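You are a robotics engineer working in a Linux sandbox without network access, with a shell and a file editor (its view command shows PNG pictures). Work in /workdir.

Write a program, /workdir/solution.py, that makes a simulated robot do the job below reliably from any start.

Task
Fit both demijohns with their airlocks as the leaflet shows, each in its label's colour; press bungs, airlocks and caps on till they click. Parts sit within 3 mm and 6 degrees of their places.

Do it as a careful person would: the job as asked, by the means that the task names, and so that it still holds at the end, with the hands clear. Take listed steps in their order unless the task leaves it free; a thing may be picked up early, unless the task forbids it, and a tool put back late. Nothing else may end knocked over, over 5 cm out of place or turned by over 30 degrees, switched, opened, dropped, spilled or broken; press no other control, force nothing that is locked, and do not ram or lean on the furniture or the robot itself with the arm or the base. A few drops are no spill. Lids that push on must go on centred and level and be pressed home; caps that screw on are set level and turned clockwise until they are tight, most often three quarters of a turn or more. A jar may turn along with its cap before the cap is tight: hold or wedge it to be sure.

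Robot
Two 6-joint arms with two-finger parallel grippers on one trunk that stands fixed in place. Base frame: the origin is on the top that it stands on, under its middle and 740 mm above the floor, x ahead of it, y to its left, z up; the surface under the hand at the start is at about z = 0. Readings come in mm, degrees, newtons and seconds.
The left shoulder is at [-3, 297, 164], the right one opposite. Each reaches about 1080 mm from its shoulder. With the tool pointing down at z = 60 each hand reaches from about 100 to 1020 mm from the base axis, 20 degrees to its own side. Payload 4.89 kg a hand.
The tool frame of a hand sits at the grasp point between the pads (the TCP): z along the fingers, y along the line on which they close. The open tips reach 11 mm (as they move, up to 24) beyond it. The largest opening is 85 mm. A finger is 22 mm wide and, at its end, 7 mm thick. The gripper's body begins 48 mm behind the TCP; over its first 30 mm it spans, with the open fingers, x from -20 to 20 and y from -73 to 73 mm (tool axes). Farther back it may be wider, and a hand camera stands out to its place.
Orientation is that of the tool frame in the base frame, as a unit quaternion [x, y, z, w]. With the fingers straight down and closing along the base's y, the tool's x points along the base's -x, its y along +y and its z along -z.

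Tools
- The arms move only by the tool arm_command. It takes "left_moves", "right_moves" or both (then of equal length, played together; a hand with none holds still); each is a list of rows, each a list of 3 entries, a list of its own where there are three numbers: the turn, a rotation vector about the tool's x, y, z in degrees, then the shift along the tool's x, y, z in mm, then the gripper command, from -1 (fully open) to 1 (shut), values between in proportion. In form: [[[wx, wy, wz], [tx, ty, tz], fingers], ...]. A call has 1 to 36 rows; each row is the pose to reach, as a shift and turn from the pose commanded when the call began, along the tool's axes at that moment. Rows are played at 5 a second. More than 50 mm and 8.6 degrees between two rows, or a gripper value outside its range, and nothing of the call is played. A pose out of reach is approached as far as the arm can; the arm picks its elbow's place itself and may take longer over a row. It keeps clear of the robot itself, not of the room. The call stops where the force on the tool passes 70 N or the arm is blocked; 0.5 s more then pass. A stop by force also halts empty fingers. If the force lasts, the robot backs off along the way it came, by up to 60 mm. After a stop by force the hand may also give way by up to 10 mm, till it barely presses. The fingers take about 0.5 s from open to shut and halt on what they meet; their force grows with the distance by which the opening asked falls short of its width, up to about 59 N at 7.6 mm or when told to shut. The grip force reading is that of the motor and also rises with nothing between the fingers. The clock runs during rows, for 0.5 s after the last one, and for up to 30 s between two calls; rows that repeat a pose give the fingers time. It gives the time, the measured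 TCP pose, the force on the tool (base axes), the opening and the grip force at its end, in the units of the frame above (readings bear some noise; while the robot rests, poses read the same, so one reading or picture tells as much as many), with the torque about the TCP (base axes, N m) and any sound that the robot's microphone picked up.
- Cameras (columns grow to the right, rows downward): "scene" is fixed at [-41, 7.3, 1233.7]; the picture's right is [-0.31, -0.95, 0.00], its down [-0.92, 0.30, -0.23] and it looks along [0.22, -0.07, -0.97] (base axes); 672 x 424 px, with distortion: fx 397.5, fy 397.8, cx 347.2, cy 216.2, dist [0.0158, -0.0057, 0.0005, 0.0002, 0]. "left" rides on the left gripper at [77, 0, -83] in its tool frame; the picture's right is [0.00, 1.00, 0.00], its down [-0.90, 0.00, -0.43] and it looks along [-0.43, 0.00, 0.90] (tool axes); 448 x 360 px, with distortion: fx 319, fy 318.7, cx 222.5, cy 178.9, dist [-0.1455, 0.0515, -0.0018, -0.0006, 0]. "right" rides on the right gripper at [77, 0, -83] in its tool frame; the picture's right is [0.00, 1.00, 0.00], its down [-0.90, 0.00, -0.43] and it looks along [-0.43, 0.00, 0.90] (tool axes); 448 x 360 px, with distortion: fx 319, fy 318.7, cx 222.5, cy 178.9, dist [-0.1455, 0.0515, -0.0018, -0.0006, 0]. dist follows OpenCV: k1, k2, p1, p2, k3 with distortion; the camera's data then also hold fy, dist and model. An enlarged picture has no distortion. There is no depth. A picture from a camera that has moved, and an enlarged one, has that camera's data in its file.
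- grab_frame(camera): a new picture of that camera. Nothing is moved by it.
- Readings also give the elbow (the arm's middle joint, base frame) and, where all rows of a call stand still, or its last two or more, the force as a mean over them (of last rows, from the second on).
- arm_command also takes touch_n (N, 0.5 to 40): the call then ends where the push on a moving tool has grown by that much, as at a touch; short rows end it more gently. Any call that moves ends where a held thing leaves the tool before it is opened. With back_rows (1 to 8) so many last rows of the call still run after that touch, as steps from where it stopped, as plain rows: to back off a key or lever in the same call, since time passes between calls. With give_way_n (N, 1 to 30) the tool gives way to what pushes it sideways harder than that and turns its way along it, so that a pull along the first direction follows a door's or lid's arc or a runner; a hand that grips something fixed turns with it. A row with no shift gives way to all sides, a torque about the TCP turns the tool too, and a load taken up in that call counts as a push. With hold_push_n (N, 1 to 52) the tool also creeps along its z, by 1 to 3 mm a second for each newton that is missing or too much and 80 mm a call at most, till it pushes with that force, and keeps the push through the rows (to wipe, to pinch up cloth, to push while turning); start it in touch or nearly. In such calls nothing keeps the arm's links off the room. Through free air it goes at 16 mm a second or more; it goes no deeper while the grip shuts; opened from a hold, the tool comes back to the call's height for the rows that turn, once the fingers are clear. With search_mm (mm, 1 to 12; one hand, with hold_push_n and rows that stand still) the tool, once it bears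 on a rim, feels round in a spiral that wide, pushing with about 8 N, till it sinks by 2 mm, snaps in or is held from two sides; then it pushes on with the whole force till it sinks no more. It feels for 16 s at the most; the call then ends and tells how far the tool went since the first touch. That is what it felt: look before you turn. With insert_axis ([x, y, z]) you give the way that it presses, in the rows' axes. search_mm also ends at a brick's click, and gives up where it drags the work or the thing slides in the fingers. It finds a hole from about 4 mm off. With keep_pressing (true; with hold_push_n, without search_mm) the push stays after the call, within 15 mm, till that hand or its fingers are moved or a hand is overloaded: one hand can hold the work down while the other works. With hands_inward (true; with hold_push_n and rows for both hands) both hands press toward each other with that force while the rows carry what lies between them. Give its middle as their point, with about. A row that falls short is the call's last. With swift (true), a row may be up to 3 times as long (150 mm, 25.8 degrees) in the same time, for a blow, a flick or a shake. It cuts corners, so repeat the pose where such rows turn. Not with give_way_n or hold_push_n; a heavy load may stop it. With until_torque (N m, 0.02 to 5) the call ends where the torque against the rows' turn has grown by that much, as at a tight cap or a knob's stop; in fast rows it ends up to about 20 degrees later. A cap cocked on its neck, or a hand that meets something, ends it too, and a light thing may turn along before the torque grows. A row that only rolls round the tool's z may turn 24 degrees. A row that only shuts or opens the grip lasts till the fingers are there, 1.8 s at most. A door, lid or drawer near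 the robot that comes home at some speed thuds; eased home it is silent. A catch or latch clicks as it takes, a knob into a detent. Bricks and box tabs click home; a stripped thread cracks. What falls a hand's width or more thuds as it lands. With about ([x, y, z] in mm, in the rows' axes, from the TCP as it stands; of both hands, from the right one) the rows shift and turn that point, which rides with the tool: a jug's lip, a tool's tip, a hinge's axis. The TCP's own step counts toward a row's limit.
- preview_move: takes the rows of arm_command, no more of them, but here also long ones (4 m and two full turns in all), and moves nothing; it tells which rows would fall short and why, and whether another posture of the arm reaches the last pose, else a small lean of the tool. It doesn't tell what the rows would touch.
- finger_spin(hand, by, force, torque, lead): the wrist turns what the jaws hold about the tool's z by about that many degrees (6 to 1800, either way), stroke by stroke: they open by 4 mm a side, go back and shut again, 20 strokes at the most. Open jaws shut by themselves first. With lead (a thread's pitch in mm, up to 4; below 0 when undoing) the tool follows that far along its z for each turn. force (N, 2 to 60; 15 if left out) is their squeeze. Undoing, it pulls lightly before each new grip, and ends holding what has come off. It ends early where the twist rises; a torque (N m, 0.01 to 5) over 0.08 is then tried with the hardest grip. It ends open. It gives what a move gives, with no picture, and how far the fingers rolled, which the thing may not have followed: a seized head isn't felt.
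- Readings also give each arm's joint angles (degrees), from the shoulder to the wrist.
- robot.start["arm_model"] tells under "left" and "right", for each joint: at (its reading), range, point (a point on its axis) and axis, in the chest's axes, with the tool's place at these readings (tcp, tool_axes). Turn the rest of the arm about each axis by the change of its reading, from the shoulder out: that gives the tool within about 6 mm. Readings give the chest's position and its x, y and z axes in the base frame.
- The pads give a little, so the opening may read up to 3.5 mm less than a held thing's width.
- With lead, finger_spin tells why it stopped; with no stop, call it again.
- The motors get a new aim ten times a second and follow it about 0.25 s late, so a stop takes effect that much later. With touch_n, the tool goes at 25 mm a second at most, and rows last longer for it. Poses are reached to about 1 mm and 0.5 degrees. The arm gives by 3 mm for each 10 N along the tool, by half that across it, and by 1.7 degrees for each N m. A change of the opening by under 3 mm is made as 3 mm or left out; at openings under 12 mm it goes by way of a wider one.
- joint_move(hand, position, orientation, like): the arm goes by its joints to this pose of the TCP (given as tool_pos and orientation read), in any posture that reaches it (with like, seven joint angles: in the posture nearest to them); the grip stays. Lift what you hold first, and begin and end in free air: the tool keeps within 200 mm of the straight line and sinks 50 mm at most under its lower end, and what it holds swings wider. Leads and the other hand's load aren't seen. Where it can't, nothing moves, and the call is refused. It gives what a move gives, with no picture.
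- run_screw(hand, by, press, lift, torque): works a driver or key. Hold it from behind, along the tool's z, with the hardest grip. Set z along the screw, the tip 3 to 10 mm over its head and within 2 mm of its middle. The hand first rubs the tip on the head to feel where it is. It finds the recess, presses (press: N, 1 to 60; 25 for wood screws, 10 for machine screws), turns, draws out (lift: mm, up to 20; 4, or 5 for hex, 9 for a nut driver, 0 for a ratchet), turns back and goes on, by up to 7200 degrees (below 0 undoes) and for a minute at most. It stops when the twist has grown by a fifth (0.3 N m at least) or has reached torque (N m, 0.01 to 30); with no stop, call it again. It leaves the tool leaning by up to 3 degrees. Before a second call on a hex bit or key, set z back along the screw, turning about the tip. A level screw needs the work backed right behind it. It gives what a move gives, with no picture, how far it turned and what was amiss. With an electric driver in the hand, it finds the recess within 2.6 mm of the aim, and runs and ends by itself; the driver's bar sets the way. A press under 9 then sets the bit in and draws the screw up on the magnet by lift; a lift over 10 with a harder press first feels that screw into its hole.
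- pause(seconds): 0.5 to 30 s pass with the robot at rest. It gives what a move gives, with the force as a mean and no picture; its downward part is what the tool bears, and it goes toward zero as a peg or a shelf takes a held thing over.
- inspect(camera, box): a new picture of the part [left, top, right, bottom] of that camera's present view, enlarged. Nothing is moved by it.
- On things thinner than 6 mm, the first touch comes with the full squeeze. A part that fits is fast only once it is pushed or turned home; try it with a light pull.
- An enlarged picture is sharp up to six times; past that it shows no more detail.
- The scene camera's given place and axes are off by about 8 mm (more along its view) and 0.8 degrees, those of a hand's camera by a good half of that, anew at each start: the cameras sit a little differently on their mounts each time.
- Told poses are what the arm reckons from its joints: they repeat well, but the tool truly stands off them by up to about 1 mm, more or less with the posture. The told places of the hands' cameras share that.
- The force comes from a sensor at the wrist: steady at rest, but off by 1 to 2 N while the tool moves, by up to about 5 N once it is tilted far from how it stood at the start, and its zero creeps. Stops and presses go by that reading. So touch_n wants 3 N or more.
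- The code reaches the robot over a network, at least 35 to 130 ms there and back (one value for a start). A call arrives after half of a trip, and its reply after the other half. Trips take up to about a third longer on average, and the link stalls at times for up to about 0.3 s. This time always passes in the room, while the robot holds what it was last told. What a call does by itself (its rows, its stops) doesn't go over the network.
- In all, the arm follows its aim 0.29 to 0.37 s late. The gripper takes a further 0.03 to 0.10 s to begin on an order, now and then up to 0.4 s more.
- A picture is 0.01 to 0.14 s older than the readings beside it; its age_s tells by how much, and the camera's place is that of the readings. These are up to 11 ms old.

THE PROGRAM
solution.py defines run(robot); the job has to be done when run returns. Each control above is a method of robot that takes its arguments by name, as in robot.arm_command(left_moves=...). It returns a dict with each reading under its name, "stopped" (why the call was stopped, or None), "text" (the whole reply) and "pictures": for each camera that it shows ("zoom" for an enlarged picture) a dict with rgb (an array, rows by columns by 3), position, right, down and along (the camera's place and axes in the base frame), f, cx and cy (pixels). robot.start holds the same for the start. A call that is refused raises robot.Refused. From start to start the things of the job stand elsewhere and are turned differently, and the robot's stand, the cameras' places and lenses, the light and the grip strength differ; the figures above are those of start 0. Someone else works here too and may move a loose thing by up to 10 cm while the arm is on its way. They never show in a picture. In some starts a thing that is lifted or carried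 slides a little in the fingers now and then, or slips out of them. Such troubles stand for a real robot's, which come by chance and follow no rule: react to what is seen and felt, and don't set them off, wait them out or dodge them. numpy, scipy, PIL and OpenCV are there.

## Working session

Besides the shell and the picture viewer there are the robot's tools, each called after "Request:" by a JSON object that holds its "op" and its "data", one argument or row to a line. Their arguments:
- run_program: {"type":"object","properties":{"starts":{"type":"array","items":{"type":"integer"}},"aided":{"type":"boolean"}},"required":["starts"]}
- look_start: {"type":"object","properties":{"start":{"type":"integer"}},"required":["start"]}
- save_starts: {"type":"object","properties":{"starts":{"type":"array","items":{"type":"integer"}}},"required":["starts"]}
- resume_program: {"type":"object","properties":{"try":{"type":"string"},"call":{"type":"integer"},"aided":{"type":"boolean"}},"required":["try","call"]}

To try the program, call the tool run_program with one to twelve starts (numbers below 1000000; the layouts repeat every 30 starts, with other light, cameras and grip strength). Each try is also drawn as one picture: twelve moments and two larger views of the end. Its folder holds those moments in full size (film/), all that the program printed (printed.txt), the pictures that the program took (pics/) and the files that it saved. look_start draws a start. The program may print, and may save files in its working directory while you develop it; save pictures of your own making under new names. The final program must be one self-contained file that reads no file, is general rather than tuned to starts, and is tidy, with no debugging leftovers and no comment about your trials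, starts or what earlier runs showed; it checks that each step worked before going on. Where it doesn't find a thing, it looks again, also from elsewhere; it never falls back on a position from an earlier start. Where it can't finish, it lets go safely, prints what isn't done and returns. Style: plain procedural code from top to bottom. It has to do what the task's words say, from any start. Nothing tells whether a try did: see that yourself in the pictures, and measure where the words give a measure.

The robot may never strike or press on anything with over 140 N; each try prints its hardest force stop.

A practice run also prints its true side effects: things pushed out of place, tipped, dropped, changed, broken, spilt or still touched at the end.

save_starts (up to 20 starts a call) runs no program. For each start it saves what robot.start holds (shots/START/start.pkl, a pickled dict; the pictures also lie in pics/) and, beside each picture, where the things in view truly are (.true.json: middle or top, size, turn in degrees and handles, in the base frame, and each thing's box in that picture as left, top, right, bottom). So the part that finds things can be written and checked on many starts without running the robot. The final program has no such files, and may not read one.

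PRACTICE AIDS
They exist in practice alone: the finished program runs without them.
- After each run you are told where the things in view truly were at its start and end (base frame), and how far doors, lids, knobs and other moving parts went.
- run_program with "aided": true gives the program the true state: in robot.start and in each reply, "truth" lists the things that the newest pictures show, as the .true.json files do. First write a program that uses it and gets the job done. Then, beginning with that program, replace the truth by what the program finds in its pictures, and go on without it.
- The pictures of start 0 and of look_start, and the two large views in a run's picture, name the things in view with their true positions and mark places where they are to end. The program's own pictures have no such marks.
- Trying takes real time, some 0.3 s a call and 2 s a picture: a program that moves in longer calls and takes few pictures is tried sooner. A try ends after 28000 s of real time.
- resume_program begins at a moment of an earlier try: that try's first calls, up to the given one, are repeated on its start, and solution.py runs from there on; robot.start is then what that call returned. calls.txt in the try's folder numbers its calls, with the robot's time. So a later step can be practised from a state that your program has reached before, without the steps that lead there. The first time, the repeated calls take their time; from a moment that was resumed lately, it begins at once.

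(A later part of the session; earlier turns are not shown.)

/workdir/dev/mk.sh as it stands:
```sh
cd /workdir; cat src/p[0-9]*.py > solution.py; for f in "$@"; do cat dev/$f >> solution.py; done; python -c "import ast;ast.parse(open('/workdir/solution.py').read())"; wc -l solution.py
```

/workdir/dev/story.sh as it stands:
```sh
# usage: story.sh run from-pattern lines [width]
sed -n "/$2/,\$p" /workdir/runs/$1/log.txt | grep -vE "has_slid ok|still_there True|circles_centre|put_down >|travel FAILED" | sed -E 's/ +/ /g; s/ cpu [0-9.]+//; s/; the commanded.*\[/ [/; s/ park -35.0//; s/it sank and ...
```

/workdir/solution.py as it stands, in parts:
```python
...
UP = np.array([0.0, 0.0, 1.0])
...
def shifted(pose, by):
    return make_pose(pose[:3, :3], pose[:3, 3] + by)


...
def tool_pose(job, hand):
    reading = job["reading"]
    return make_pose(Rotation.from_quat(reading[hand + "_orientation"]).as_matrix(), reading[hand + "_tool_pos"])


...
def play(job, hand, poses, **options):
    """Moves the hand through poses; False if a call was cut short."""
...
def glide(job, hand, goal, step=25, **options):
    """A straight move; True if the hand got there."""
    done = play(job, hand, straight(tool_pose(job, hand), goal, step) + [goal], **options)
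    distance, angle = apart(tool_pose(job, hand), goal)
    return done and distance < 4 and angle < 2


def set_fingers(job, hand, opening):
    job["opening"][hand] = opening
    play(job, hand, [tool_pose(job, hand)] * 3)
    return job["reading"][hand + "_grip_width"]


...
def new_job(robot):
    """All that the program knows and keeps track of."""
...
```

Request:
{"op": "run_program", "data": {
  "starts": [69,72,73,74,75,76,77,78,79,80,81,82],
  "aided": true
}}

```text
start 69: the program ran to its end; ended at 559 s after 246 calls; force stops 0; side effects: none; picture: runs/030_start69/film.png
truly, at the start (base frame, mm): bubble cup middle [243.0, 220.0, 18.0], turned 107.0 degrees; bubble cup middle [336.0, 480.0, 18.0], turned -161.0 degrees; red bung middle [143.0, 213.0, 15.0], turned 37.0 degrees; red airlock middle [291.0, -334.0, 18.0], turned -11.0 degrees; red airlock cap middle [490.0, -236.0, 6.0], turned 12.0 degrees; green bung middle [435.0, 352.0, 15.0], turned 59.0 degrees; green airlock middle [450.0, -176.0, 18.0], turned -178.0 degrees; green airlock cap middle [72.0, -184.0, 6.0], turned 136.0 degrees; airlock leaflet middle [615.0, 384.0, 133.0], turned -101.0 degrees; airlock block middle [310.0, -230.0, 14.0], turned -90.0 degrees
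truly, at the end (base frame, mm): bubble cup middle [320.0, 114.0, 241.0], turned 92.0 degrees; bubble cup middle [319.0, -54.0, 241.0], turned 127.0 degrees; red bung middle [320.0, 115.0, 197.0], turned 66.0 degrees; red airlock middle [320.0, 115.0, 229.0], turned -117.0 degrees; red airlock cap middle [320.0, 115.0, 266.0], turned 74.0 degrees; green bung middle [320.0, -55.0, 197.0], turned 10.0 degrees; green airlock middle [320.0, -55.0, 229.0], turned -150.0 degrees; green airlock cap middle [320.0, -55.0, 266.0], turned 123.0 degrees; airlock leaflet middle [615.0, 384.0, 133.0], turned -101.0 degrees
Both demijohns are fitted.
calls 246 pics 70 cpu 39 clock 559.0

start 72: the program ran to its end; ended at 592 s after 259 calls; force stops 0; side effects: none; picture: runs/030_start72/film.png
truly, at the start (base frame, mm): bubble cup middle [167.0, 150.0, 18.0], turned 2.0 degrees; bubble cup middle [140.0, 215.0, 18.0], turned -16.0 degrees; red bung middle [315.0, 450.0, 15.0], turned -178.0 degrees; red airlock middle [357.0, -411.0, 18.0], turned -20.0 degrees; red airlock cap middle [565.0, -293.0, 6.0], turned -153.0 degrees; green bung middle [227.0, 197.0, 16.0], turned 149.0 degrees; green airlock middle [97.0, -265.0, 18.0], turned -72.0 degrees; green airlock cap middle [447.0, -245.0, 6.0], turned 151.0 degrees; airlock leaflet middle [521.0, 356.0, 133.0], turned -83.0 degrees; airlock block middle [310.0, -230.0, 14.0], turned -90.0 degrees; bung block middle [310.0, 290.0, 10.0], turned -90.0 degrees
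truly, at the end (base frame, mm): bubble cup middle [320.0, 114.0, 241.0], turned 17.0 degrees; bubble cup middle [320.0, -55.0, 241.0], turned -173.0 degrees; red bung middle [320.0, 115.0, 197.0], turned 119.0 degrees; red airlock middle [320.0, 115.0, 229.0], turned 114.0 degrees; red airlock cap middle [320.0, 115.0, 266.0], turned -106.0 degrees; green bung middle [320.0, -55.0, 197.0], turned 131.0 degrees; green airlock middle [320.0, -55.0, 229.0], turned 29.0 degrees; green airlock cap middle [320.0, -55.0, 266.0], turned 179.0 degrees; airlock leaflet middle [521.0, 356.0, 133.0], turned -83.0 degrees
Both demijohns are fitted.
calls 259 pics 77 cpu 46 clock 591.7

start 73: the program ran to its end; ended at 608 s after 257 calls; force stops 0; side effects: none; picture: runs/030_start73/film.png
truly, at the start (base frame, mm): bubble cup middle [303.0, 438.0, 18.0], turned 157.0 degrees; red bung middle [351.0, 372.0, 15.0], turned 106.0 degrees; red airlock middle [439.0, -102.0, 18.0], turned -102.0 degrees; red airlock cap middle [172.0, -353.0, 6.0], turned -173.0 degrees; green bung middle [203.0, 390.0, 15.0], turned 134.0 degrees; green airlock middle [371.0, -411.0, 18.0], turned 121.0 degrees; green airlock cap middle [194.0, -80.0, 6.0], turned 39.0 degrees; airlock leaflet middle [576.0, 297.0, 133.0], turned -83.0 degrees; airlock block middle [310.0, -230.0, 14.0], turned -90.0 degrees
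truly, at the end (base frame, mm): bubble cup middle [320.0, -55.0, 241.0], turned -166.0 degrees; bubble cup middle [320.0, 115.0, 241.0], turned 132.0 degrees; red bung middle [320.0, 115.0, 197.0], turned 53.0 degrees; red airlock middle [320.0, 115.0, 229.0], turned -106.0 degrees; green bung middle [320.0, -55.0, 197.0], turned -90.0 degrees; green airlock middle [320.0, -55.0, 229.0], turned -161.0 degrees; green airlock cap middle [320.0, -55.0, 266.0], turned 31.0 degrees
Both demijohns are fitted.
calls 257 pics 72 cpu 42 clock 607.6

start 74: the program ran to its end; ended at 712 s after 293 calls; force stops 0; side effects: none; picture: runs/030_start74/film.png
truly, at the start (base frame, mm): bubble cup middle [299.0, 116.0, 18.0], turned 158.0 degrees; bubble cup middle [173.0, 2.0, 18.0], turned -63.0 degrees; red bung middle [189.0, 369.0, 15.0], turned -120.0 degrees; red airlock middle [224.0, -416.0, 18.0], turned -59.0 degrees; red airlock cap middle [164.0, -59.0, 6.0], turned -116.0 degrees; green bung middle [330.0, 290.0, 15.0], turned -50.0 degrees; green airlock middle [438.0, -158.0, 18.0], turned 121.0 degrees; green airlock cap middle [264.0, -537.0, 6.0], turned -39.0 degrees; airlock leaflet middle [574.0, 315.0, 133.0], turned -83.0 degrees; bung block middle [310.0, 190.0, 10.0], turned -90.0 degrees
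truly, at the end (base frame, mm): bubble cup middle [320.0, 16.0, 241.0], turned 171.0 degrees; bubble cup middle [320.0, -155.0, 241.0], turned -62.0 degrees; red bung middle [320.0, 15.0, 197.0], turned 47.0 degrees; red airlock middle [320.0, 15.0, 229.0], turned -42.0 degrees; red airlock cap middle [320.0, 15.0, 266.0], turned -43.0 degrees; green bung middle [320.0, -155.0, 197.0], turned 58.0 degrees; green airlock middle [320.0, -155.0, 229.0], turned -95.0 degrees; green airlock cap middle [320.0, -155.0, 266.0], turned -22.0 degrees; airlock leaflet middle [574.0, 315.0, 133.0], turned -83.0 degrees
Both demijohns are fitted.
calls 293 pics 90 cpu 50 clock 711.8

start 75: the program ran to its end; ended at 739 s after 294 calls; force stops 0; side effects: none; picture: runs/030_start75/film.png
truly, at the start (base frame, mm): bubble cup middle [422.0, 201.0, 18.0], turned -150.0 degrees; bubble cup middle [239.0, 316.0, 18.0], turned 27.0 degrees; red bung middle [390.0, -123.0, 15.0], turned -56.0 degrees; red airlock cap middle [36.0, -169.0, 6.0], turned 36.0 degrees; green bung middle [333.0, 350.0, 15.0], turned -18.0 degrees; green airlock middle [302.0, -216.0, 23.0], turned -39.0 degrees; green airlock cap middle [161.0, -123.0, 6.0], turned 109.0 degrees; airlock block middle [290.0, -291.0, 14.0], turned -91.0 degrees; airlock leaflet middle [595.0, 329.0, 133.0], turned -79.0 degrees; bung block middle [260.0, 240.0, 10.0], turned -90.0 degrees
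truly, at the end (base frame, mm): bubble cup middle [271.0, 65.0, 241.0], turned -151.0 degrees; bubble cup middle [270.0, -105.0, 241.0], turned -167.0 degrees; red bung middle [270.0, 65.0, 197.0], turned -66.0 degrees; red airlock middle [270.0, 65.0, 229.0], turned -85.0 degrees; red airlock cap middle [270.0, 65.0, 266.0], turned -75.0 degrees; green bung middle [270.0, -105.0, 197.0], turned -82.0 degrees; green airlock middle [270.0, -105.0, 229.0], turned -24.0 degrees; green airlock cap middle [270.0, -105.0, 266.0], turned 125.0 degrees; airlock leaflet middle [595.0, 329.0, 133.0], turned -79.0 degrees
Both demijohns are fitted.
calls 294 pics 86 cpu 58 clock 738.5

start 76: the program ran to its end; ended at 613 s after 258 calls; force stops 0; side effects: none; picture: runs/030_start76/film.png
truly, at the start (base frame, mm): bubble cup middle [331.0, 384.0, 18.0], turned -36.0 degrees; bubble cup middle [91.0, 250.0, 18.0], turned -36.0 degrees; red airlock middle [300.0, -443.0, 18.0], turned 73.0 degrees; red airlock cap middle [420.0, -223.0, 6.0], turned -39.0 degrees; green airlock cap middle [222.0, -498.0, 6.0], turned -153.0 degrees; airlock leaflet middle [478.0, 250.0, 133.0], turned -92.0 degrees
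truly, at the end (base frame, mm): bubble cup middle [220.0, -105.0, 241.0], turned -113.0 degrees; bubble cup middle [220.0, 65.0, 241.0], turned -129.0 degrees; red bung middle [220.0, 65.0, 197.0], turned -169.0 degrees; red airlock middle [220.0, 65.0, 229.0], turned -126.0 degrees; red airlock cap middle [220.0, 65.0, 266.0], turned -34.0 degrees; green bung middle [220.0, -105.0, 197.0], turned 14.0 degrees; green airlock middle [220.0, -105.0, 229.0], turned 164.0 degrees; green airlock cap middle [220.0, -105.0, 266.0], turned -170.0 degrees; airlock leaflet middle [478.0, 250.0, 133.0], turned -92.0 degrees
Both demijohns are fitted.
calls 258 pics 72 cpu 41 clock 612.9

start 77: the program ran to its end; ended at 664 s after 284 calls; force stops 0; side effects: none; picture: runs/030_start77/film.png
truly, at the start (base frame, mm): bubble cup middle [397.0, -98.0, 18.0], turned 105.0 degrees; bubble cup middle [279.0, 209.0, 18.0], turned 177.0 degrees; red airlock middle [308.0, -597.0, 18.0], turned 104.0 degrees; red airlock cap middle [401.0, -240.0, 6.0], turned 81.0 degrees; green bung middle [90.0, 106.0, 15.0], turned -124.0 degrees; green airlock middle [468.0, -388.0, 18.0], turned -120.0 degrees; green airlock cap middle [307.0, -506.0, 6.0], turned 94.0 degrees; airlock leaflet middle [587.0, 219.0, 133.0], turned -104.0 degrees
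truly, at the end (base frame, mm): bubble cup middle [270.0, -35.0, 241.0], turned 123.0 degrees; bubble cup middle [270.0, -204.0, 241.0], turned 106.0 degrees; red bung middle [270.0, -35.0, 197.0], turned 151.0 degrees; red airlock middle [270.0, -35.0, 229.0], turned -24.0 degrees; red airlock cap middle [270.0, -35.0, 266.0], turned 63.0 degrees; green bung middle [270.0, -205.0, 197.0], turned 176.0 degrees; green airlock middle [270.0, -205.0, 229.0], turned -152.0 degrees; green airlock cap middle [270.0, -205.0, 266.0], turned 161.0 degrees
Both demijohns are fitted.
calls 284 pics 86 cpu 46 clock 663.9

start 78: the program ran to its end; ended at 540 s after 242 calls; force stops 0; side effects: none; picture: runs/030_start78/film.png
truly, at the start (base frame, mm): bubble cup middle [332.0, 425.0, 18.0], turned -29.0 degrees; bubble cup middle [429.0, 345.0, 18.0], turned 40.0 degrees; red bung middle [93.0, -53.0, 15.0], turned 126.0 degrees; red airlock middle [214.0, 14.0, 18.0], turned 119.0 degrees; red airlock cap middle [436.0, -359.0, 6.0], turned 123.0 degrees; green bung middle [421.0, 190.0, 15.0], turned -100.0 degrees; green airlock middle [182.0, -338.0, 18.0], turned 60.0 degrees; green airlock cap middle [511.0, -472.0, 6.0], turned -153.0 degrees; airlock leaflet middle [578.0, 307.0, 133.0], turned -89.0 degrees; airlock block middle [310.0, -330.0, 14.0], turned -90.0 degrees; bung block middle [310.0, 190.0, 10.0], turned -90.0 degrees
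truly, at the end (base frame, mm): bubble cup middle [321.0, -155.0, 241.0], turned -112.0 degrees; red bung middle [320.0, 15.0, 197.0], turned 89.0 degrees; red airlock middle [320.0, 15.0, 229.0], turned -135.0 degrees; green bung middle [320.0, -155.0, 197.0], turned -128.0 degrees; green airlock middle [320.0, -155.0, 229.0], turned 177.0 degrees; green airlock cap middle [320.0, -155.0, 266.0], turned -76.0 degrees; airlock leaflet middle [578.0, 307.0, 133.0], turned -89.0 degrees
Both demijohns are fitted.
calls 242 pics 70 cpu 38 clock 540.4

start 79: the program ran to its end; ended at 798 s after 330 calls; force stops 0; side effects: none; picture: runs/030_start79/film.png
truly, at the start (base frame, mm): bubble cup middle [180.0, 334.0, 18.0], turned 162.0 degrees; bubble cup middle [398.0, 401.0, 18.0], turned -148.0 degrees; red bung middle [214.0, 176.0, 15.0], turned -164.0 degrees; red airlock middle [223.0, -138.0, 18.0], turned -157.0 degrees; red airlock cap middle [317.0, -366.0, 6.0], turned 109.0 degrees; green bung middle [311.0, 415.0, 15.0], turned 123.0 degrees; green airlock middle [197.0, -290.0, 18.0], turned 179.0 degrees; green airlock cap middle [479.0, -213.0, 6.0], turned 118.0 degrees; airlock leaflet middle [581.0, 366.0, 133.0], turned -90.0 degrees; airlock block middle [310.0, -230.0, 14.0], turned -90.0 degrees; bung block middle [310.0, 290.0, 10.0], turned -90.0 degrees
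truly, at the end (base frame, mm): bubble cup middle [320.0, -55.0, 241.0], turned -5.0 degrees; bubble cup middle [320.0, 115.0, 241.0], turned 180.0 degrees; red bung middle [320.0, 115.0, 197.0], turned -164.0 degrees; red airlock middle [320.0, 115.0, 229.0], turned -107.0 degrees; red airlock cap middle [320.0, 115.0, 266.0], turned 170.0 degrees; green bung middle [320.0, -55.0, 197.0], turned 90.0 degrees; green airlock middle [320.0, -55.0, 229.0], turned -61.0 degrees; green airlock cap middle [320.0, -55.0, 266.0], turned 166.0 degrees; airlock leaflet middle [581.0, 366.0, 133.0], turned -90.0 degrees
Both demijohns are fitted.
calls 330 pics 103 cpu 51 clock 798.0

start 80: the program ran to its end; ended at 586 s after 245 calls; force stops 0; side effects: none; picture: runs/030_start80/film.png
truly, at the start (base frame, mm): bubble cup middle [416.0, 240.0, 18.0], turned -1.0 degrees; red bung middle [139.0, 228.0, 15.0], turned 154.0 degrees; red airlock middle [91.0, -261.0, 18.0], turned 83.0 degrees; red airlock cap middle [366.0, 110.0, 6.0], turned 126.0 degrees; green bung middle [313.0, 513.0, 15.0], turned -126.0 degrees; green airlock middle [278.0, -357.0, 18.0], turned -35.0 degrees; green airlock cap middle [461.0, -52.0, 6.0], turned -58.0 degrees; airlock leaflet middle [573.0, 410.0, 133.0], turned -85.0 degrees; bung block middle [260.0, 340.0, 10.0], turned -90.0 degrees
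truly, at the end (base frame, mm): bubble cup middle [270.0, -5.0, 241.0], turned -103.0 degrees; bubble cup middle [270.0, 165.0, 241.0], turned -15.0 degrees; red bung middle [270.0, 165.0, 197.0], turned 143.0 degrees; red airlock middle [270.0, 165.0, 229.0], turned -130.0 degrees; red airlock cap middle [270.0, 165.0, 266.0], turned 96.0 degrees; green bung middle [270.0, -5.0, 197.0], turned 130.0 degrees; green airlock middle [270.0, -5.0, 229.0], turned -119.0 degrees; green airlock cap middle [270.0, -5.0, 266.0], turned -57.0 degrees; airlock leaflet middle [573.0, 410.0, 133.0], turned -85.0 degrees
Both demijohns are fitted.
calls 245 pics 72 cpu 42 clock 585.7

start 81: the program ran to its end; ended at 635 s after 258 calls; force stops 0; side effects: none; picture: runs/030_start81/film.png
truly, at the start (base frame, mm): bubble cup middle [109.0, 263.0, 18.0], turned 122.0 degrees; bubble cup middle [243.0, 496.0, 18.0], turned 1.0 degrees; red bung middle [377.0, 316.0, 15.0], turned -34.0 degrees; red airlock middle [446.0, 76.0, 18.0], turned 110.0 degrees; red airlock cap middle [443.0, -18.0, 6.0], turned 94.0 degrees; green bung middle [349.0, 464.0, 15.0], turned -37.0 degrees; green airlock middle [204.0, -334.0, 18.0], turned -120.0 degrees; green airlock cap middle [145.0, 28.0, 6.0], turned -176.0 degrees; airlock leaflet middle [604.0, 416.0, 133.0], turned -81.0 degrees; airlock block middle [260.0, -180.0, 14.0], turned -90.0 degrees; bung block middle [260.0, 340.0, 10.0], turned -90.0 degrees
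truly, at the end (base frame, mm): bubble cup middle [270.0, 166.0, 241.0], turned 68.0 degrees; bubble cup middle [270.0, -5.0, 241.0], turned 146.0 degrees; red bung middle [270.0, 165.0, 197.0], turned -39.0 degrees; red airlock middle [270.0, 165.0, 229.0], turned -115.0 degrees; red airlock cap middle [270.0, 165.0, 266.0], turned 94.0 degrees; green bung middle [270.0, -5.0, 197.0], turned -119.0 degrees; green airlock middle [270.0, -5.0, 229.0], turned -20.0 degrees; green airlock cap middle [270.0, -5.0, 266.0], turned 169.0 degrees; airlock leaflet middle [604.0, 416.0, 133.0], turned -81.0 degrees
Both demijohns are fitted.
calls 258 pics 70 cpu 42 clock 635.1

start 82: the program ran to its end; ended at 693 s after 289 calls; force stops 0; side effects: none; picture: runs/030_start82/film.png
truly, at the start (base frame, mm): bubble cup middle [191.0, -6.0, 18.0], turned -34.0 degrees; bubble cup middle [212.0, 373.0, 18.0], turned -137.0 degrees; red bung middle [444.0, 135.0, 15.0], turned -52.0 degrees; red airlock middle [505.0, -280.0, 18.0], turned -53.0 degrees; green bung middle [192.0, 64.0, 15.0], turned 39.0 degrees; green airlock middle [442.0, -197.0, 39.0], turned -34.0 degrees; green airlock cap middle [223.0, -113.0, 6.0], turned -5.0 degrees
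truly, at the end (base frame, mm): bubble cup middle [321.0, -156.0, 241.0], turned -2.0 degrees; bubble cup middle [320.0, 15.0, 241.0], turned 69.0 degrees; red bung middle [320.0, 15.0, 197.0], turned -58.0 degrees; red airlock middle [320.0, 15.0, 229.0], turned -138.0 degrees; red airlock cap middle [320.0, 15.0, 266.0], turned -64.0 degrees; green bung middle [320.0, -155.0, 197.0], turned 1.0 degrees; green airlock middle [320.0, -155.0, 229.0], turned -30.0 degrees; green airlock cap middle [320.0, -155.0, 266.0], turned -5.0 degrees
Both demijohns are fitted.
calls 289 pics 84 cpu 48 clock 693.3
```

View /workdir/runs/030_start78/film.png

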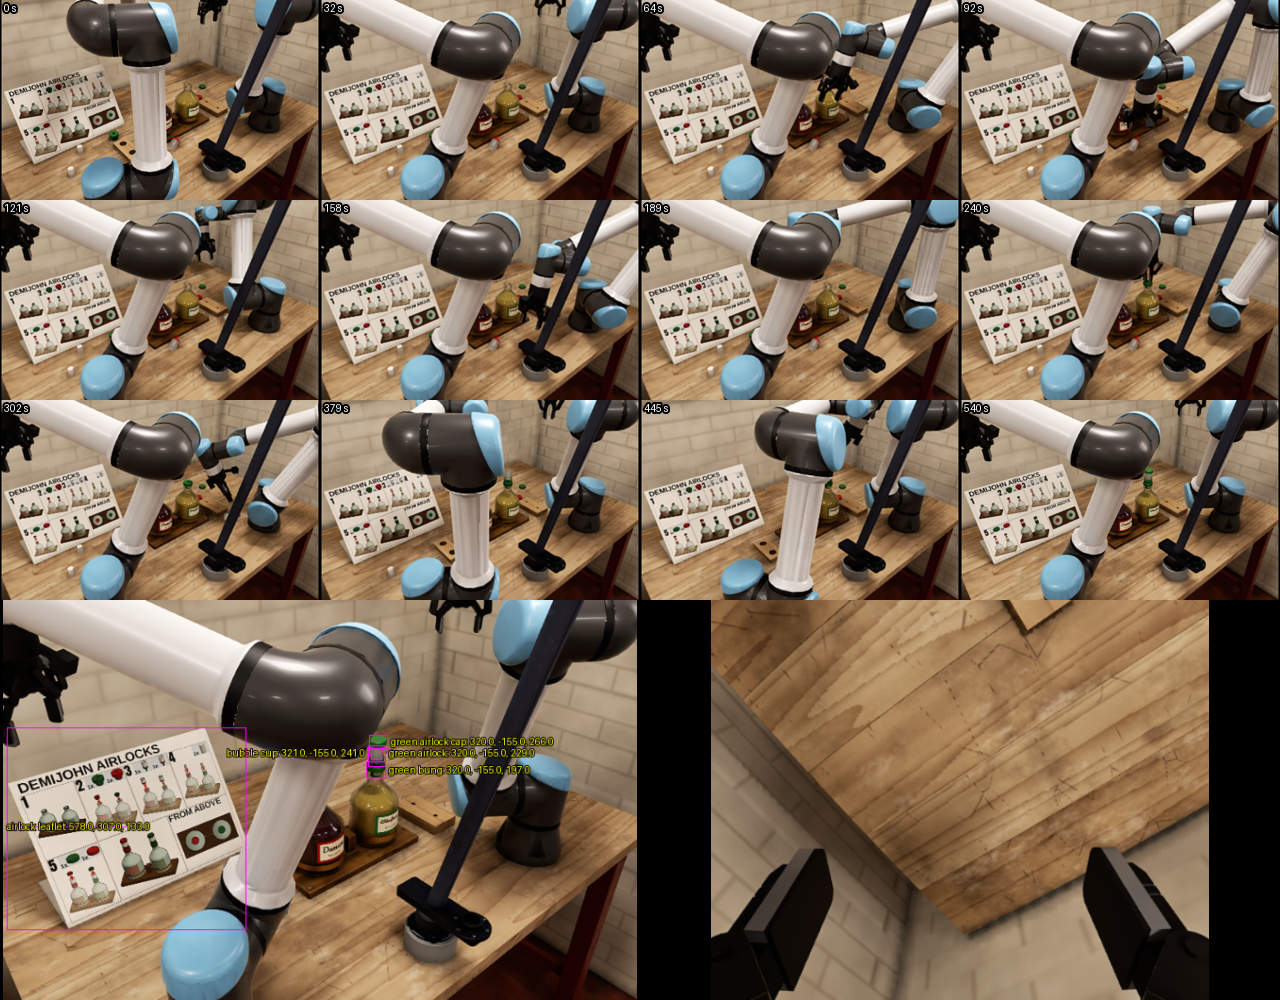

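```bash
cd /workdir && for d in runs/030_start*; do echo "== $(basename $d) snaps $(grep -c 'snap' $d/log.txt)"; grep -E "FAILED|SHORT|NONE|LOST|False|NOT FOUND|STILL|FAR|SLID|force on|blocked|thud|put_down done|press_home None|centre_cup None" $d/log.txt | grep -v "direct False" | sed -E 's/ +/ /g; s/ cpu [0-9.]+//; s/; the commanded.*\[/ [/' | cut -c1-130 | head -8; done; tail -12 runs/030_start78/log.txt | cut -c1-150
```

```text
== 030_start69 snaps 6
== 030_start72 snaps 6
[ 278.5] still_there False [ 357.7 -409.9 18.2] tilt 90 hd -20 m -0.96/1082 err [75.7 13.1 0.2] Ttilt 90 #118
[ 281.2] pick_up NONE #119
== 030_start73 snaps 6
[ 93.6] recognise NONE at [188.6 -83.8 28. ] white (2 pics) #39
== 030_start74 snaps 6
[ 242.6] follow SHORT [ -0.1 -0.3 -49.4] [-0.1, -0.3, 0.0] #94
[ 244.4] pick_up NONE #95
[ 270.0] follow SHORT [ -0.5 -0.3 -84.5] [-0.7, 0.0, -0.5] #110
[ 272.2] pick_up NONE #111
[ 592.8] still_there False [164.7 -59.6 6. ] tilt 0 hd 0 m -1.00/1492 err [-11.3 -52.6 0. ] Ttilt 0 #239
[ 595.7] pick_up NONE #240
== 030_start75 snaps 6
[ 343.0] put_down done #133
[ 374.1] follow SHORT [ -0.5 -15.4 -50.9] [-0.5, -1.1, -1.8] #148
[ 375.9] pick_up NONE #149
== 030_start76 snaps 6
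== 030_start77 snaps 6
[ 255.4] !! call 98 stopped in row 10 (left hand): the held thing left the tool ['heard: thud']
[ 255.4] follow SHORT [1. 0.8 0.3] [0.0, -0.1, -0.1] #98
[ 256.5] pick_up NONE #99
[ 341.9] still_there False [ 306.8 -597.3 18.8] tilt 91 hd 104 m -0.98/1267 err [75.8 -1.3 0.8] Ttilt 90 #137
[ 344.8] pick_up NONE #138
[ 590.5] has_slid SLID gain 0.16 [ 6.1 -0. 22. ] pitch -1.8 w 40.8 tilt 2 err [ 0.4 -1. 1.6] Ttilt 0 #248
== 030_start78 snaps 6
== 030_start79 snaps 6
[ 297.7] has_slid SLID gain 0.14 [37.3 0. 16.6] pitch -86.7 w 35.2 tilt 3 err [-0.1 1.5 1.7] Ttilt 1 #124
[ 432.9] !! call 172 stopped in row 5 (left hand): the held thing left the tool ['heard: thud']
[ 432.9] travel FAILED left [ 29.7 -32.5 121.7 119.4 89.9 -0.2] from [ 9.6 -29.3 132.6 86.7 99.6 134.9] #172
[ 589.8] put_down done #235
[ 621.5] still_there False [359.3 440.4 10.5] tilt 90 hd 121 m -0.53/596 err [ 69.3 -73.6 -0.5] Ttilt 90 #251
[ 624.4] pick_up NONE #252
== 030_start80 snaps 6
== 030_start81 snaps 6
== 030_start82 snaps 6
[ 419.3] set_on_seat STILL HELD #171
[ 435.3] put_down done #177
[ 493.0]  fit > green cap
[ 493.0]   choose_plan right w42 cost 1.7 direct True grip [ 0.   0.  18.5] pitch 0.0 open 62 lean 0 park -35.0 #219 cpu 0.5
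[ 497.9]    still_there True [ 511.7 -471.9    6. ] tilt 0 hd 0 m 0.92/1508 err [0.7 0.1 0. ] Ttilt 0 #221 cpu 0.0
[ 503.6]    still_there True [ 511.5 -471.9    6. ] tilt 0 hd 0 m 0.95/1472 err [0.5 0.1 0. ] Ttilt 0 #223 cpu 0.0
[ 505.4]    has_slid ok gain 0.03 [ 0.3 -0.  19.1] pitch -0.1 w 41.5 tilt 0 err [ 0.5 -0.8  0. ] Ttilt 0 #225 cpu 0.0
[ 508.2]    has_slid ok gain 0.02 [ 0.3 -0.  19.1] pitch -0.1 w 41.5 tilt 0 err [ 0.2 -0.6  0.4] Ttilt 0 #227 cpu 0.0
[ 511.9]    has_slid ok gain 0.01 [ 0.3 -0.  19.1] pitch -0.1 w 41.5 tilt 0 err [ 0.8  0.1 -0.4] Ttilt 0 #229 cpu 0.0
[ 519.1]    lower above 1.0 w 41.5 F [-0.8, -0.6, 0.7] #232 cpu 0.0
[ 529.0]    lower above 1.3 w 19.7 F [-0.7, -0.4, 1.5] #237 cpu 0.0
[ 534.7]    !! call 240  ['heard: snap']
[ 536.4]   press_home -0.3236425918660757 #241 cpu 0.0
[ 536.4]  fit === green cap True #241 cpu 0.9
```

```bash
cd /workdir && sed -E 's/ +/ /g; s/ cpu [0-9.]+//; s/\[ /[/g' runs/030_start82/log.txt | cut -c1-170 | awk '{t=substr($1,2)+0} t>330 && t<440' | head -30; echo; sed -E 's/ +/ /g; s/ cpu [0-9.]+//; s/\[ /[/g' runs/030_start74/log.txt | cut -c1-170 | awk '{t=substr($1,2)+0} t>215 && t<310' | head -30; head -c 700 runs/030_start74/calls.txt; grep -c snap runs/030_start74/calls.txt
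```

```text
[337.0] still_there True [443. -196.7 39. ] tilt 0 hd 0 m 0.91/665 err [1. 0.3 0. ] Ttilt 0 #136
[342.5] still_there True [441.9 -198.2 39. ] tilt 0 hd 0 m 0.92/714 err [-0.1 -1.2 0. ] Ttilt 0 #138
[344.9] has_slid ok gain 0.05 [15.9 -0. 35.4] pitch -44.9 w 36.0 tilt 0 err [0.1 -1.3 -0. ] Ttilt 1 #140
[347.9] has_slid ok gain 0.00 [15.9 -0. 35.4] pitch -44.9 w 36.0 tilt 0 err [-0.4 -0.7 -0.5] Ttilt 1 #142
[351.0] has_slid ok gain -0.02 [15.9 -0. 35.4] pitch -44.9 w 36.0 tilt 0 err [-0.9 -1.6 0.2] Ttilt 1 #144
[357.1] lower above 20.0 w 36.0 F [0.2, 0.1, 3.7] #147
[362.2] SEARCH [0.5 -1. -18.9] it sank and bears again, or is held fro
[373.4] lower above 1.1 w 27.6 F [0.3, 0.4, 1.5] #153
[379.3] !! call 156 ['heard: snap']
[381.1] press_home -0.2682688324517244 #157
[381.1] fit === green airlock True #157
[381.1] fit > red cup
[381.1] choose_plan left w21 cost 5.9 direct True grip [0. 0. 35.] pitch 0.0 open 41 lean 0 park -35.0 #157
[391.4] circles_centre [319.1 15.9 268. ] d [-1.3 -0.4 0. ] plain 0.41 r15 #160
[396.3] still_there True [191.5 -5.3 18. ] tilt 0 hd 0 m 1.08/428 err [0.5 0.7 0. ] Ttilt 0 #162
[402.0] still_there True [191.8 -5.4 18. ] tilt 0 hd 0 m 0.67/445 err [0.8 0.6 0. ] Ttilt 0 #164
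[417.3] lower above 3.2 w 20.8 F [-1.3, 0.8, 1.1] #170
[419.3] set_on_seat STILL HELD #171
[419.3] put_down > 
[431.0] lower above -0.1 w 20.8 F [0.0, 0.5, 1.2] #175
[435.3] put_down done #177
[435.3] choose_plan left w21 cost 12.4 direct True grip [-13.5 0. 32. ] pitch 30.0 open 41 lean 30 park -35.0 #177

[219.0] lower above 0.9 w 14.1 F [-0.3, -0.2, 1.4] #82
[223.0] !! call 84 ['heard: snap']
[224.8] press_home -0.4804314527996496 #85
[224.8] fit === red bung True #85
[224.8] fit > green bung
[224.8] choose_plan left w42 cost 3.3 direct True grip [0. 0. 26.] pitch 0.0 open 62 lean 0 park -35.0 #85
[229.0] circles_centre [320.2 -153. 198. ] d [0.2 -2. 0. ] plain 0.38 r15 #87
[233.1] still_there True [329.6 291.6 15.1] tilt 0 hd 0 m 0.95/1528 err [-0.4 1.6 0.1] Ttilt 0 #89
[238.8] still_there True [329.2 291.5 15.1] tilt 0 hd 0 m 0.89/1614 err [-0.8 1.5 0.1] Ttilt 0 #91
[240.6] !! call 92 stopped in row 3 (left hand): the held thing left the tool; the commanded pose is now the measured one []
[240.6] has_slid ok gain 0.07 [0.2 -0. 26.2] pitch 0.0 w 39.7 tilt 0 err [-0.6 0. 0.1] Ttilt 0 #93
[242.6] !! call 94 stopped in row 6 (left hand): the held thing left the tool; the commanded pose is now the measured one []
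[242.6] follow SHORT [-0.1 -0.3 -49.4] [-0.1, -0.3, 0.0] #94
[244.4] pick_up NONE #95
[257.0] recognise green bung [319.5 280.4 17.5] tilt 59 hd -140 m [95. 95.] err [0.5 0.4 -0.5] Ttilt 61 #103
[257.0] choose_plan left w42 cost 15.5 direct True grip [15. 0. 23.] pitch -60.0 open 62 lean 1 park -35.0 #103
[261.2] still_there True [319. 280.6 17.5] tilt 59 hd -139 m 0.95/1200 err [-0. 0.6 -0.5] Ttilt 61 #105
[266.9] still_there True [319.1 280. 17.5] tilt 59 hd -139 m 0.96/1145 err [0.1 0. -0.5] Ttilt 61 #107
[268.6] !! call 108 stopped in row 3 (left hand): the held thing left the tool; the commanded pose is now the measured one []
[268.6] has_slid ok gain 0.00 [14.4 0. 23.1] pitch -59.9 w 39.7 tilt 59 err [-0.4 0.5 -0.5] Ttilt 61 #109
[270.0] !! call 110 stopped in row 4 (left hand): the held thing left the tool; the commanded pose is now the measured one []
[270.0] follow SHORT [-0.5 -0.3 -84.5] [-0.7, 0.0, -0.5] #110
[272.2] pick_up NONE #111
[285.7] recognise green bung [312.2 306. 17.5] tilt 59 hd 172 m [94. 92.] err [0.2 -0. -0.5] Ttilt 61 #119
[285.7] choose_plan left w42 cost 16.7 direct True grip [-15. 0. 18.5] pitch 75.0 open 62 lean 16 park -35.0 #119
[290.2] still_there True [312.4 307.1 17.5] tilt 59 hd 171 m 0.96/1404 err [0.4 1.1 -0.5] Ttilt 61 #121
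[295.9] still_there True [311.9 307.2 17.5] tilt 59 hd 172 m 0.94/1709 err [-0.1 1.2 -0.5] Ttilt 61 #123
[297.7] !! call 124 stopped in row 3 (left hand): the held thing left the tool; the commanded pose is now the measured one []
[297.7] has_slid ok gain 0.07 [-14.1 -0. 18.4] pitch 74.8 w 38.7 tilt 59 err [-0. 0.6 0.5] Ttilt 62 #125
[300.6] has_slid ok gain 0.01 [-14.1 -0. 18.4] pitch 74.8 w 38.7 tilt 59 err [0. 1. -0.2] Ttilt 61 #127
1 2.6 s arm_command
2 6.2 s arm_command
3 8.8 s arm_command
4 8.9 s grab_frame
5 12.9 s arm_command
6 13.0 s grab_frame
7 17.0 s arm_command
8 17.1 s grab_frame
9 23.5 s arm_command
10 23.6 s grab_frame
11 27.6 s arm_command
12 27.7 s grab_frame
13 32.9 s arm_command
14 35.5 s arm_command
15 35.6 s grab_frame
16 39.6 s arm_command
17 39.7 s grab_frame
18 43.7 s arm_command
19 43.8 s grab_frame
20 50.2 s arm_command
21 50.3 s grab_frame
22 54.3 s arm_command
23 54.4 s grab_frame
24 65.6 s arm_command
25 65.7 s inspect
26 68.2 s arm_command
27 68.3 s inspect
28 71.7 s arm_command
29 71.8 s inspect
30 77.1 s arm_command
31 77.2 s inspect
32 82.9 s arm_command
33 83.0 s inspect
34 88.6 s arm_com0
```

```bash
cd /workdir && for f in runs/02[6-9]_start*/log.txt runs/030_start*/log.txt; do sed -E 's/ +/ /g; s/\[ /[/g' $f | awk -v f=$(basename $(dirname $f)) '/ fit > /{k=$4" "$5} /left the tool/{ if (prev ~ /still_there True/) print f, k, "at close", $7,$8; else if (prev !~ /FORCED/) print f, k, "later", $7, $8, substr(prev,9,60)} {prev=$0}'; done | cut -c1-140 | head -50; grep -h "has_slid ok" runs/030_start*/log.txt | grep -oE "w [0-9.]+" | sort | uniq -c | sort -k3 -n | awk '{printf "%s:%s ", $3,$1}'
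```

```text
026_start15 green airlock later row 10 has_slid ok gain 0.11 [22. 0. 21.8] pitch -75.3 w 35.6 tilt 
026_start17 red airlock later row 4 !! call 138 ['heard: snap']
026_start19 red bung at close row 3
026_start19 green airlock later row 4 !! call 180 ['heard: snap']
026_start20 green airlock later row 4 !! call 174 ['heard: snap']
026_start4 green bung later row 7 has_slid SLID gain 0.17 [-5. -0. 28.5] pitch -2.7 w 38.8 til
026_start4 red airlock later row 4 !! call 179 ['heard: snap']
026_start4 green airlock later row 4 !! call 229 ['heard: snap']
026_start8 red airlock later row 3 !! call 137 ['heard: snap']
026_start8 green airlock later row 3 !! call 202 ['heard: snap']
027_start21 red airlock later row 4 !! call 139 ['heard: snap']
027_start21 green airlock later row 4 !! call 212 ['heard: snap']
027_start21 green cup at close row 2
027_start23 red bung at close row 3
027_start23 red bung later row 6 has_slid ok gain 0.03 [0.6 0. 26.1] pitch 0.1 w 39.6 tilt 0 
027_start23 red bung at close row 3
027_start23 red airlock later row 4 !! call 167 ['heard: snap']
027_start25 green airlock later row 4 !! call 155 ['heard: snap']
027_start26 red airlock later row 4 !! call 160 ['heard: snap']
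027_start26 red cap later row 7 has_slid ok gain 0.00 [3.2 0. 19.8] pitch -15.0 w 41.6 tilt 
027_start26 red cap later row 5  has_slid ok gain 0.02 [-0.5 0. 19. ] pitch 0.2 w 40.7 tilt 
027_start26 red cap later row 5  has_slid ok gain 0.03 [0.6 0. 19. ] pitch 0.1 w 41.2 tilt 0
027_start26 red cap later row 5  has_slid ok gain 0.03 [-0.7 0. 18.5] pitch 0.0 w 41.6 tilt 
028_start21 red bung later row 8 has_slid ok gain 0.03 [1.3 -0. 26.6] pitch -0.2 w 39.2 tilt 
028_start21 green bung later row 16 has_slid ok gain 0.03 [-0.5 -0. 26.4] pitch 0.2 w 38.5 tilt 
028_start21 red airlock later row 5 !! call 192 ['heard: snap']
028_start21 green cap later row 4 !! call 350 ['heard: snap']
028_start23 green bung at close row 3
028_start23 green airlock later row 3 !! call 272 ['heard: snap']
029_start62 red cap later row 4 !! call 224 ['heard: snap']
029_start62 green cap later row 4 !! call 248 ['heard: snap']
029_start63 red airlock later row 4 !! call 136 ['heard: snap']
029_start63 green airlock later row 4 !! call 164 ['heard: snap']
029_start65 green cap later row 6 has_slid ok gain 0.00 [0.3 0. 18.8] pitch 0.1 w 41.2 tilt 0 
029_start66 red bung at close row 3
029_start66 red airlock later row 4 !! call 136 ['heard: snap']
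029_start66 green airlock later row 4 has_slid ok gain 0.00 [25.5 0. 8.1] pitch -105.1 w 36.0 tilt
029_start67 green cap later row 3 !! call 248 ['heard: snap']
029_start68 red airlock later row 4 !! call 134 ['heard: snap']
029_start68 green airlock later row 7 has_slid ok gain 0.06 [24.3 -0. 29.5] pitch -59.8 w 36.0 til
029_start68 green airlock later row 4 !! call 216 ['heard: snap']
029_start68 green cup at close row 10
029_start70 red airlock later row 4 !! call 160 ['heard: snap']
029_start70 red cap later row 4 !! call 259 ['heard: snap']
029_start71 red airlock later row 4 !! call 135 ['heard: snap']
029_start71 red cap later row 3 !! call 240 ['heard: snap']
030_start74 red bung at close row 3
030_start74 green bung at close row 3
030_start74 green bung later row 6 has_slid ok gain 0.07 [0.2 -0. 26.2] pitch 0.0 w 39.7 tilt 0
030_start74 green bung at close row 3
9.5:3 35.2:5 35.3:4 35.5:19 35.6:10 35.8:6 36.0:26 36.1:3 38.4:6 38.7:6 38.8:9 38.9:6 39.0:3 39.1:6 39.2:4 39.3:10 39.5:2 39.6:15 39.7:8 40.7:6 40.8:9 40.9:1 41.0:6 41.1:7 41.2:14 41.3:6 41.5:3 41.6:18 41.7:2 
```

```bash
cd /workdir && sed -E 's/ +/ /g; s/ cpu [0-9.]+//; s/\[ /[/g; s/; the commanded.*one//' runs/027_start26/log.txt | cut -c1-150 | awk '/fit > red cap/{f=1} f' | grep -v "still_there True\|circles" | head -48
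```

```text
[929.9] fit > red cap
[929.9] choose_plan right w42 cost 8.3 direct True grip [-3. 0. 20.] pitch 15.0 open 62 lean 15 park -35.0 #401
[942.5] has_slid ok gain 0.02 [-2.9 -0. 19.8] pitch 14.9 w 41.6 tilt 0 err [0.6 1. 0. ] Ttilt 0 #407
[945.7] FORCED DROP cap lift 4 10 [114.6 -212.6 97.3] w 35.6
[945.7] follow SHORT [-2.2 -5.4 -42.5] [0.2, 1.2, -2.2] #408
[947.2] pick_up NONE #409
[961.5] recognise red cap [108.5 -218.5 6. ] tilt 0 hd 0 m [90. 89.] err [-1.5 0.5 0. ] Ttilt 0 #417
[961.5] choose_plan right w42 cost 8.3 direct True grip [3. 0. 20.] pitch -15.0 open 62 lean 15 park -35.0 #417
[974.7] has_slid ok gain 0.02 [3.2 0. 19.8] pitch -15.0 w 41.6 tilt 0 err [-0.1 0.2 -0. ] Ttilt 0 #423
[977.5] has_slid ok gain 0.00 [3.2 0. 19.8] pitch -15.0 w 41.6 tilt 0 err [-0.3 -0.5 -0.1] Ttilt 0 #425
[979.5] !! call 426 stopped in row 7 (right hand): the held thing left the tool ['heard: thud']
[979.5] travel FAILED right [51.8 4. 88.7 107.7 91.8 6.6] from [47.5 -21.9 127.1 98.9 94.8 117.9] #426
[992.0] recognise red cap [177.7 -127.5 6. ] tilt 0 hd 0 m [91. 92.] err [0.7 -0.5 0. ] Ttilt 180 #434
[992.0] choose_plan right w42 cost 1.0 direct True grip [0. 0. 18.5] pitch 0.0 open 62 lean 0 park -35.0 #434
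[1002.4] has_slid ok gain 0.01 [0.7 0. 19.3] pitch -0.3 w 41.6 tilt 0 err [-0.4 -1.3 0. ] Ttilt 180 #440
[1005.1] has_slid ok gain 0.03 [0.7 0. 19.3] pitch -0.3 w 41.6 tilt 0 err [0.2 -0.7 -0.4] Ttilt 180 #442
[1009.1] has_slid ok gain 0.02 [0.7 0. 19.3] pitch -0.3 w 41.2 tilt 0 err [-0.1 -0.8 0.1] Ttilt 180 #444
[1015.6] lower above 8.2 w 41.2 F [0.5, 1.3, -1.0] #447
[1032.9] SEARCH [-2. -4.8 -0.3] 
[1034.8] has_slid ok gain 0.01 [0.7 0. 19.3] pitch -0.3 w 41.2 tilt 0 err [-0.2 -0.5 0.1] Ttilt 180 #450
[1036.3] has_slid ok gain 0.01 [0.7 0. 19.3] pitch -0.3 w 41.2 tilt 0 err [-0.4 -0.9 0.3] Ttilt 179 #452
[1042.8] lower above 8.0 w 41.2 F [0.8, 0.7, -1.5] #455
[1060.0] SEARCH [4.6 -2.5 -0.3] 
[1061.9] has_slid ok gain 0.02 [0.7 0. 19.3] pitch -0.3 w 41.2 tilt 0 err [0.4 -0.6 0. ] Ttilt 180 #458
[1063.5] has_slid ok gain 0.01 [0.7 0. 19.3] pitch -0.3 w 41.2 tilt 0 err [-0.2 -0.9 -0.7] Ttilt 180 #460
[1070.1] lower above 7.9 w 41.2 F [0.1, 0.8, -1.1] #463
[1087.4] SEARCH [5.1 -2.2 -0.1] 
[1089.2] set_on_seat STILL HELD #465
[1089.2] put_down > 
[1089.2] has_slid ok gain 0.01 [0.7 0. 19.3] pitch -0.3 w 40.7 tilt 0 err [-0.1 -1.1 0.1] Ttilt 180 #466
[1093.2] has_slid ok gain 0.03 [0.7 0. 19.3] pitch -0.3 w 40.7 tilt 0 err [-1. -0. -0.7] Ttilt 180 #468
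[1101.2] lower above -0.3 w 40.7 F [0.1, 1.4, -1.7] #471
[1105.3] put_down done #473
[1117.9] recognise red cap [480.7 -319.9 6. ] tilt 0 hd 0 m [95. 95.] err [-0.3 0.1 0. ] Ttilt 180 #481
[1117.9] choose_plan right w42 cost 1.0 direct True grip [0. 0. 18.5] pitch 0.0 open 62 lean 0 park -35.0 #481
[1127.9] has_slid ok gain -0.00 [-0.4 0. 19.2] pitch -0.2 w 40.7 tilt 0 err [-0.6 -0.4 0. ] Ttilt 180 #487
[1130.7] has_slid ok gain 0.02 [-0.4 0. 19.2] pitch -0.2 w 40.7 tilt 1 err [-0.5 -0.3 0.1] Ttilt 179 #489
[1134.7] has_slid ok gain 0.04 [-0.4 0. 19.2] pitch -0.2 w 40.7 tilt 0 err [0.1 -0.9 0.3] Ttilt 180 #491
[1141.2] lower above 8.3 w 40.7 F [-0.2, 1.0, -1.0] #494
[1158.5] SEARCH [4.9 -2. -0.2] 
[1160.3] has_slid ok gain 0.03 [-0.4 0. 19.2] pitch -0.2 w 40.7 tilt 0 err [-0.3 -1.2 0.6] Ttilt 180 #497
[1161.9] has_slid ok gain 0.02 [-0.4 0. 19.2] pitch -0.2 w 40.7 tilt 0 err [0.2 -0.8 0. ] Ttilt 180 #499
[1168.4] lower above 8.1 w 40.7 F [-0.5, 1.0, -1.4] #502
[1185.7] SEARCH [4.5 -3.2 0.1] 
[1187.5] has_slid ok gain 0.02 [-0.4 0. 19.2] pitch -0.2 w 40.7 tilt 0 err [0.6 -1.4 -0.5] Ttilt 180 #505
[1189.1] has_slid ok gain 0.02 [-0.4 0. 19.2] pitch -0.2 w 40.7 tilt 0 err [-0.1 -0.5 -0.2] Ttilt 180 #507
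[1195.7] lower above 8.1 w 40.7 F [0.2, 0.5, -1.2] #510
[1212.9] SEARCH [5.1 -2.8 0. ] 
```

```bash
cd /workdir && cat dev/ex11.py | head -30; sed -n 88,96p runs/030_start74/calls.txt; sed -n 1,40p src/p5_parts.py
```

```text
def body(job):
    L,R=HANDS
    N=[320,-155]
    def side(name): zoom(job,L,N+[260],90,name);tr(job,name)
    job['opening'][R]=55;c=[223,-113]
    def G(p,Y,t): return down(p,Y,t)@make_pose(np.eye(3),[np.sign(t)*-5*S,0,-22.4-2])
    opts=[]
    for S in (1,-1):
      for Y in range(-90,90,10):
        for t in (-20,-12,12,20): opts.append((clearance(R,joints_for(R,[G(c+[z],Y,t) for z in (8,40,80,150)]),SOL,[],55)[0].min(),Y,t,S))
    print(sorted(opts)[-3:]);_,Y,t,S=max(opts)
    if _<0: return
    glide(job,R,down(N+[360],0));go(job,R,G(c+[150],Y,t))
    glide(job,R,G(c+[40],Y,t),touch_n=8);glide(job,R,G(c+[3],Y,t),step=8,touch_n=8);say(job,R,'down')
    set_fingers(job,R,36);say(job,R,'grip');zoom(job,R,c+[6],120);tr(job,'cap')
    glide(job,R,G(c+[150],Y,t));say(job,R,'up');go(job,R,G(N+[340],0,t))
    glide(job,R,G(N+[285],0,t));side('green airlock cap');glide(job,R,G(N+[250],0,t),step=3,touch_n=5);say(job,R,'touch');side('green airlock cap')
    set_fingers(job,R,55);glide(job,R,G(N+[310],0,t));side('green airlock cap');glide(job,R,down(N+[320],0));set_fingers(job,R,20)
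    glide(job,R,down(N+[250],0),step=3,touch_n=5);say(job,R,'touch')
    for f in (10,20,30,40):
        play(job,R,[tool_pose(job,R)]*6,hold_push_n=f);say(job,R,f)
    glide(job,R,down(N+[360],0));side('green airlock cap');side('cup')
88 233.1 s arm_command
89 233.2 s inspect
90 238.8 s arm_command
91 238.9 s inspect
92 240.6 s arm_command
93 240.7 s inspect
94 242.6 s arm_command
95 244.4 s arm_command
96 247.0 s arm_command


# ---------------------------------------------------------------- seeing the parts
# A part's z is its axis, pointing up once it is fitted. Its shape is a stack of (look, rings of (z, radius)).

COLOURS = ("red", "green")
SHAPES = {
    "bung": [("hole", [(-15.1, 5)]), ("solid", [(-15, 10.5), (-9, 12), (1, 12)]),
             ("solid", [(1, 21), (14, 21), (15, 20)]), ("hole", [(15.1, 5)])],
    "airlock": [("solid", [(-39, 3.8), (-35, 4.8), (-17, 4.8)]), ("solid", [(-17, 11), (-9, 11)]),
                ("clear", [(-9, 18), (-8, 18)]), ("solid", [(-8, 18.2), (1, 18.2)]), ("clear", [(1, 18), (39, 18)])],
    "cup": [("clear", [(-18, 10.5), (17, 10.5)]), ("white", [(17, 10.5), (18, 9.7)])],
    "cap": [("solid", [(-6, 21), (5, 21), (6, 20)])],
}
HULLS = {"bung": [(12.5, -15, 1), (21, 1, 15)], "airlock": [(5, -39, -17), (11, -17, -9), (18, -9, 39)],
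         "cup": [(10.5, -18, 18)], "cap": [(21, -6, 6)]}
REST_TILTS = {"bung": (0, 59, 90, 180), "airlock": (0, 60, 90, 120, 180), "cup": (0, 90), "cap": (0, 90)}
RIM = ring(28)


def colour_ratios(rgb):
    logs = np.log(cv2.GaussianBlur(rgb.astype(np.float32), (0, 0), 0.7) + 8)
    return np.dstack([logs[..., 0] - logs[..., 1], logs[..., 1] - logs[..., 2], logs[..., 1]])


def tints(picture):
    """How red, green and white each pixel is, from 0 to 1, against the bench's wood."""
    if "tints" not in picture:
        warm, yellow, light = np.moveaxis(colour_ratios(picture["rgb"]) - picture["wood"], -1, 0)
        excess = np.exp(light) * (np.exp(warm) - 1)
        red = np.minimum((warm - 1.1 * yellow - 0.36) / 0.2, (excess - 0.07 * (light < 0)) / 0.06)
        green = np.minimum((0.62 * yellow - warm - 0.34) / 0.2, (-warm - 0.16) / 0.1)
        white = np.min([(-0.55 * warm - 0.83 * yellow - 0.14) / 0.32, (light + 1.0) / 0.5, -red, -green], 0)
        picture["tints"] = {name: np.clip(value + 0.5, 0, 1).astype(np.float32)
                            for name, value in (("red", red), ("green", green), ("white", white))}
    return picture["tints"]


def unhidden(picture):
    """1 for the pixels where a part may show, 0 for the others."""
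```

```bash
cd /workdir && cat > dev/ex12.py <<'E'

def run(robot):
    job = new_job(robot); hand = "left"
    def state(tag):
        r = job["reading"]; t = [t for t in robot.grab_frame(camera=hand).get("truth", []) if t["name"] == "green bung"]
        print(tag, "w", r[hand + "_grip_width"], "gf", r[hand + "_finger_force"], "z", r[hand + "_tool_pos"], r.get("stopped"), [(x["centre"], x["tilt"]) for x in t])
    home = tool_pose(job, hand); job["opening"][hand] = 62
    state("start")
    for squeeze in (SQ,):
        set_fingers(job, hand, squeeze); state(f"shut {squeeze}")
        for k in range(3):
            play(job, hand, [tool_pose(job, hand)] * 3); state("wait")
        for z in (10, 30, 60, 100, 140):
            glide(job, hand, shifted(home, z * UP), step=15); state(f"up {z}")
E
sh dev/mk.sh ex12.py; echo "SQ=37" >> solution.py
```

```text
1788 solution.py
```

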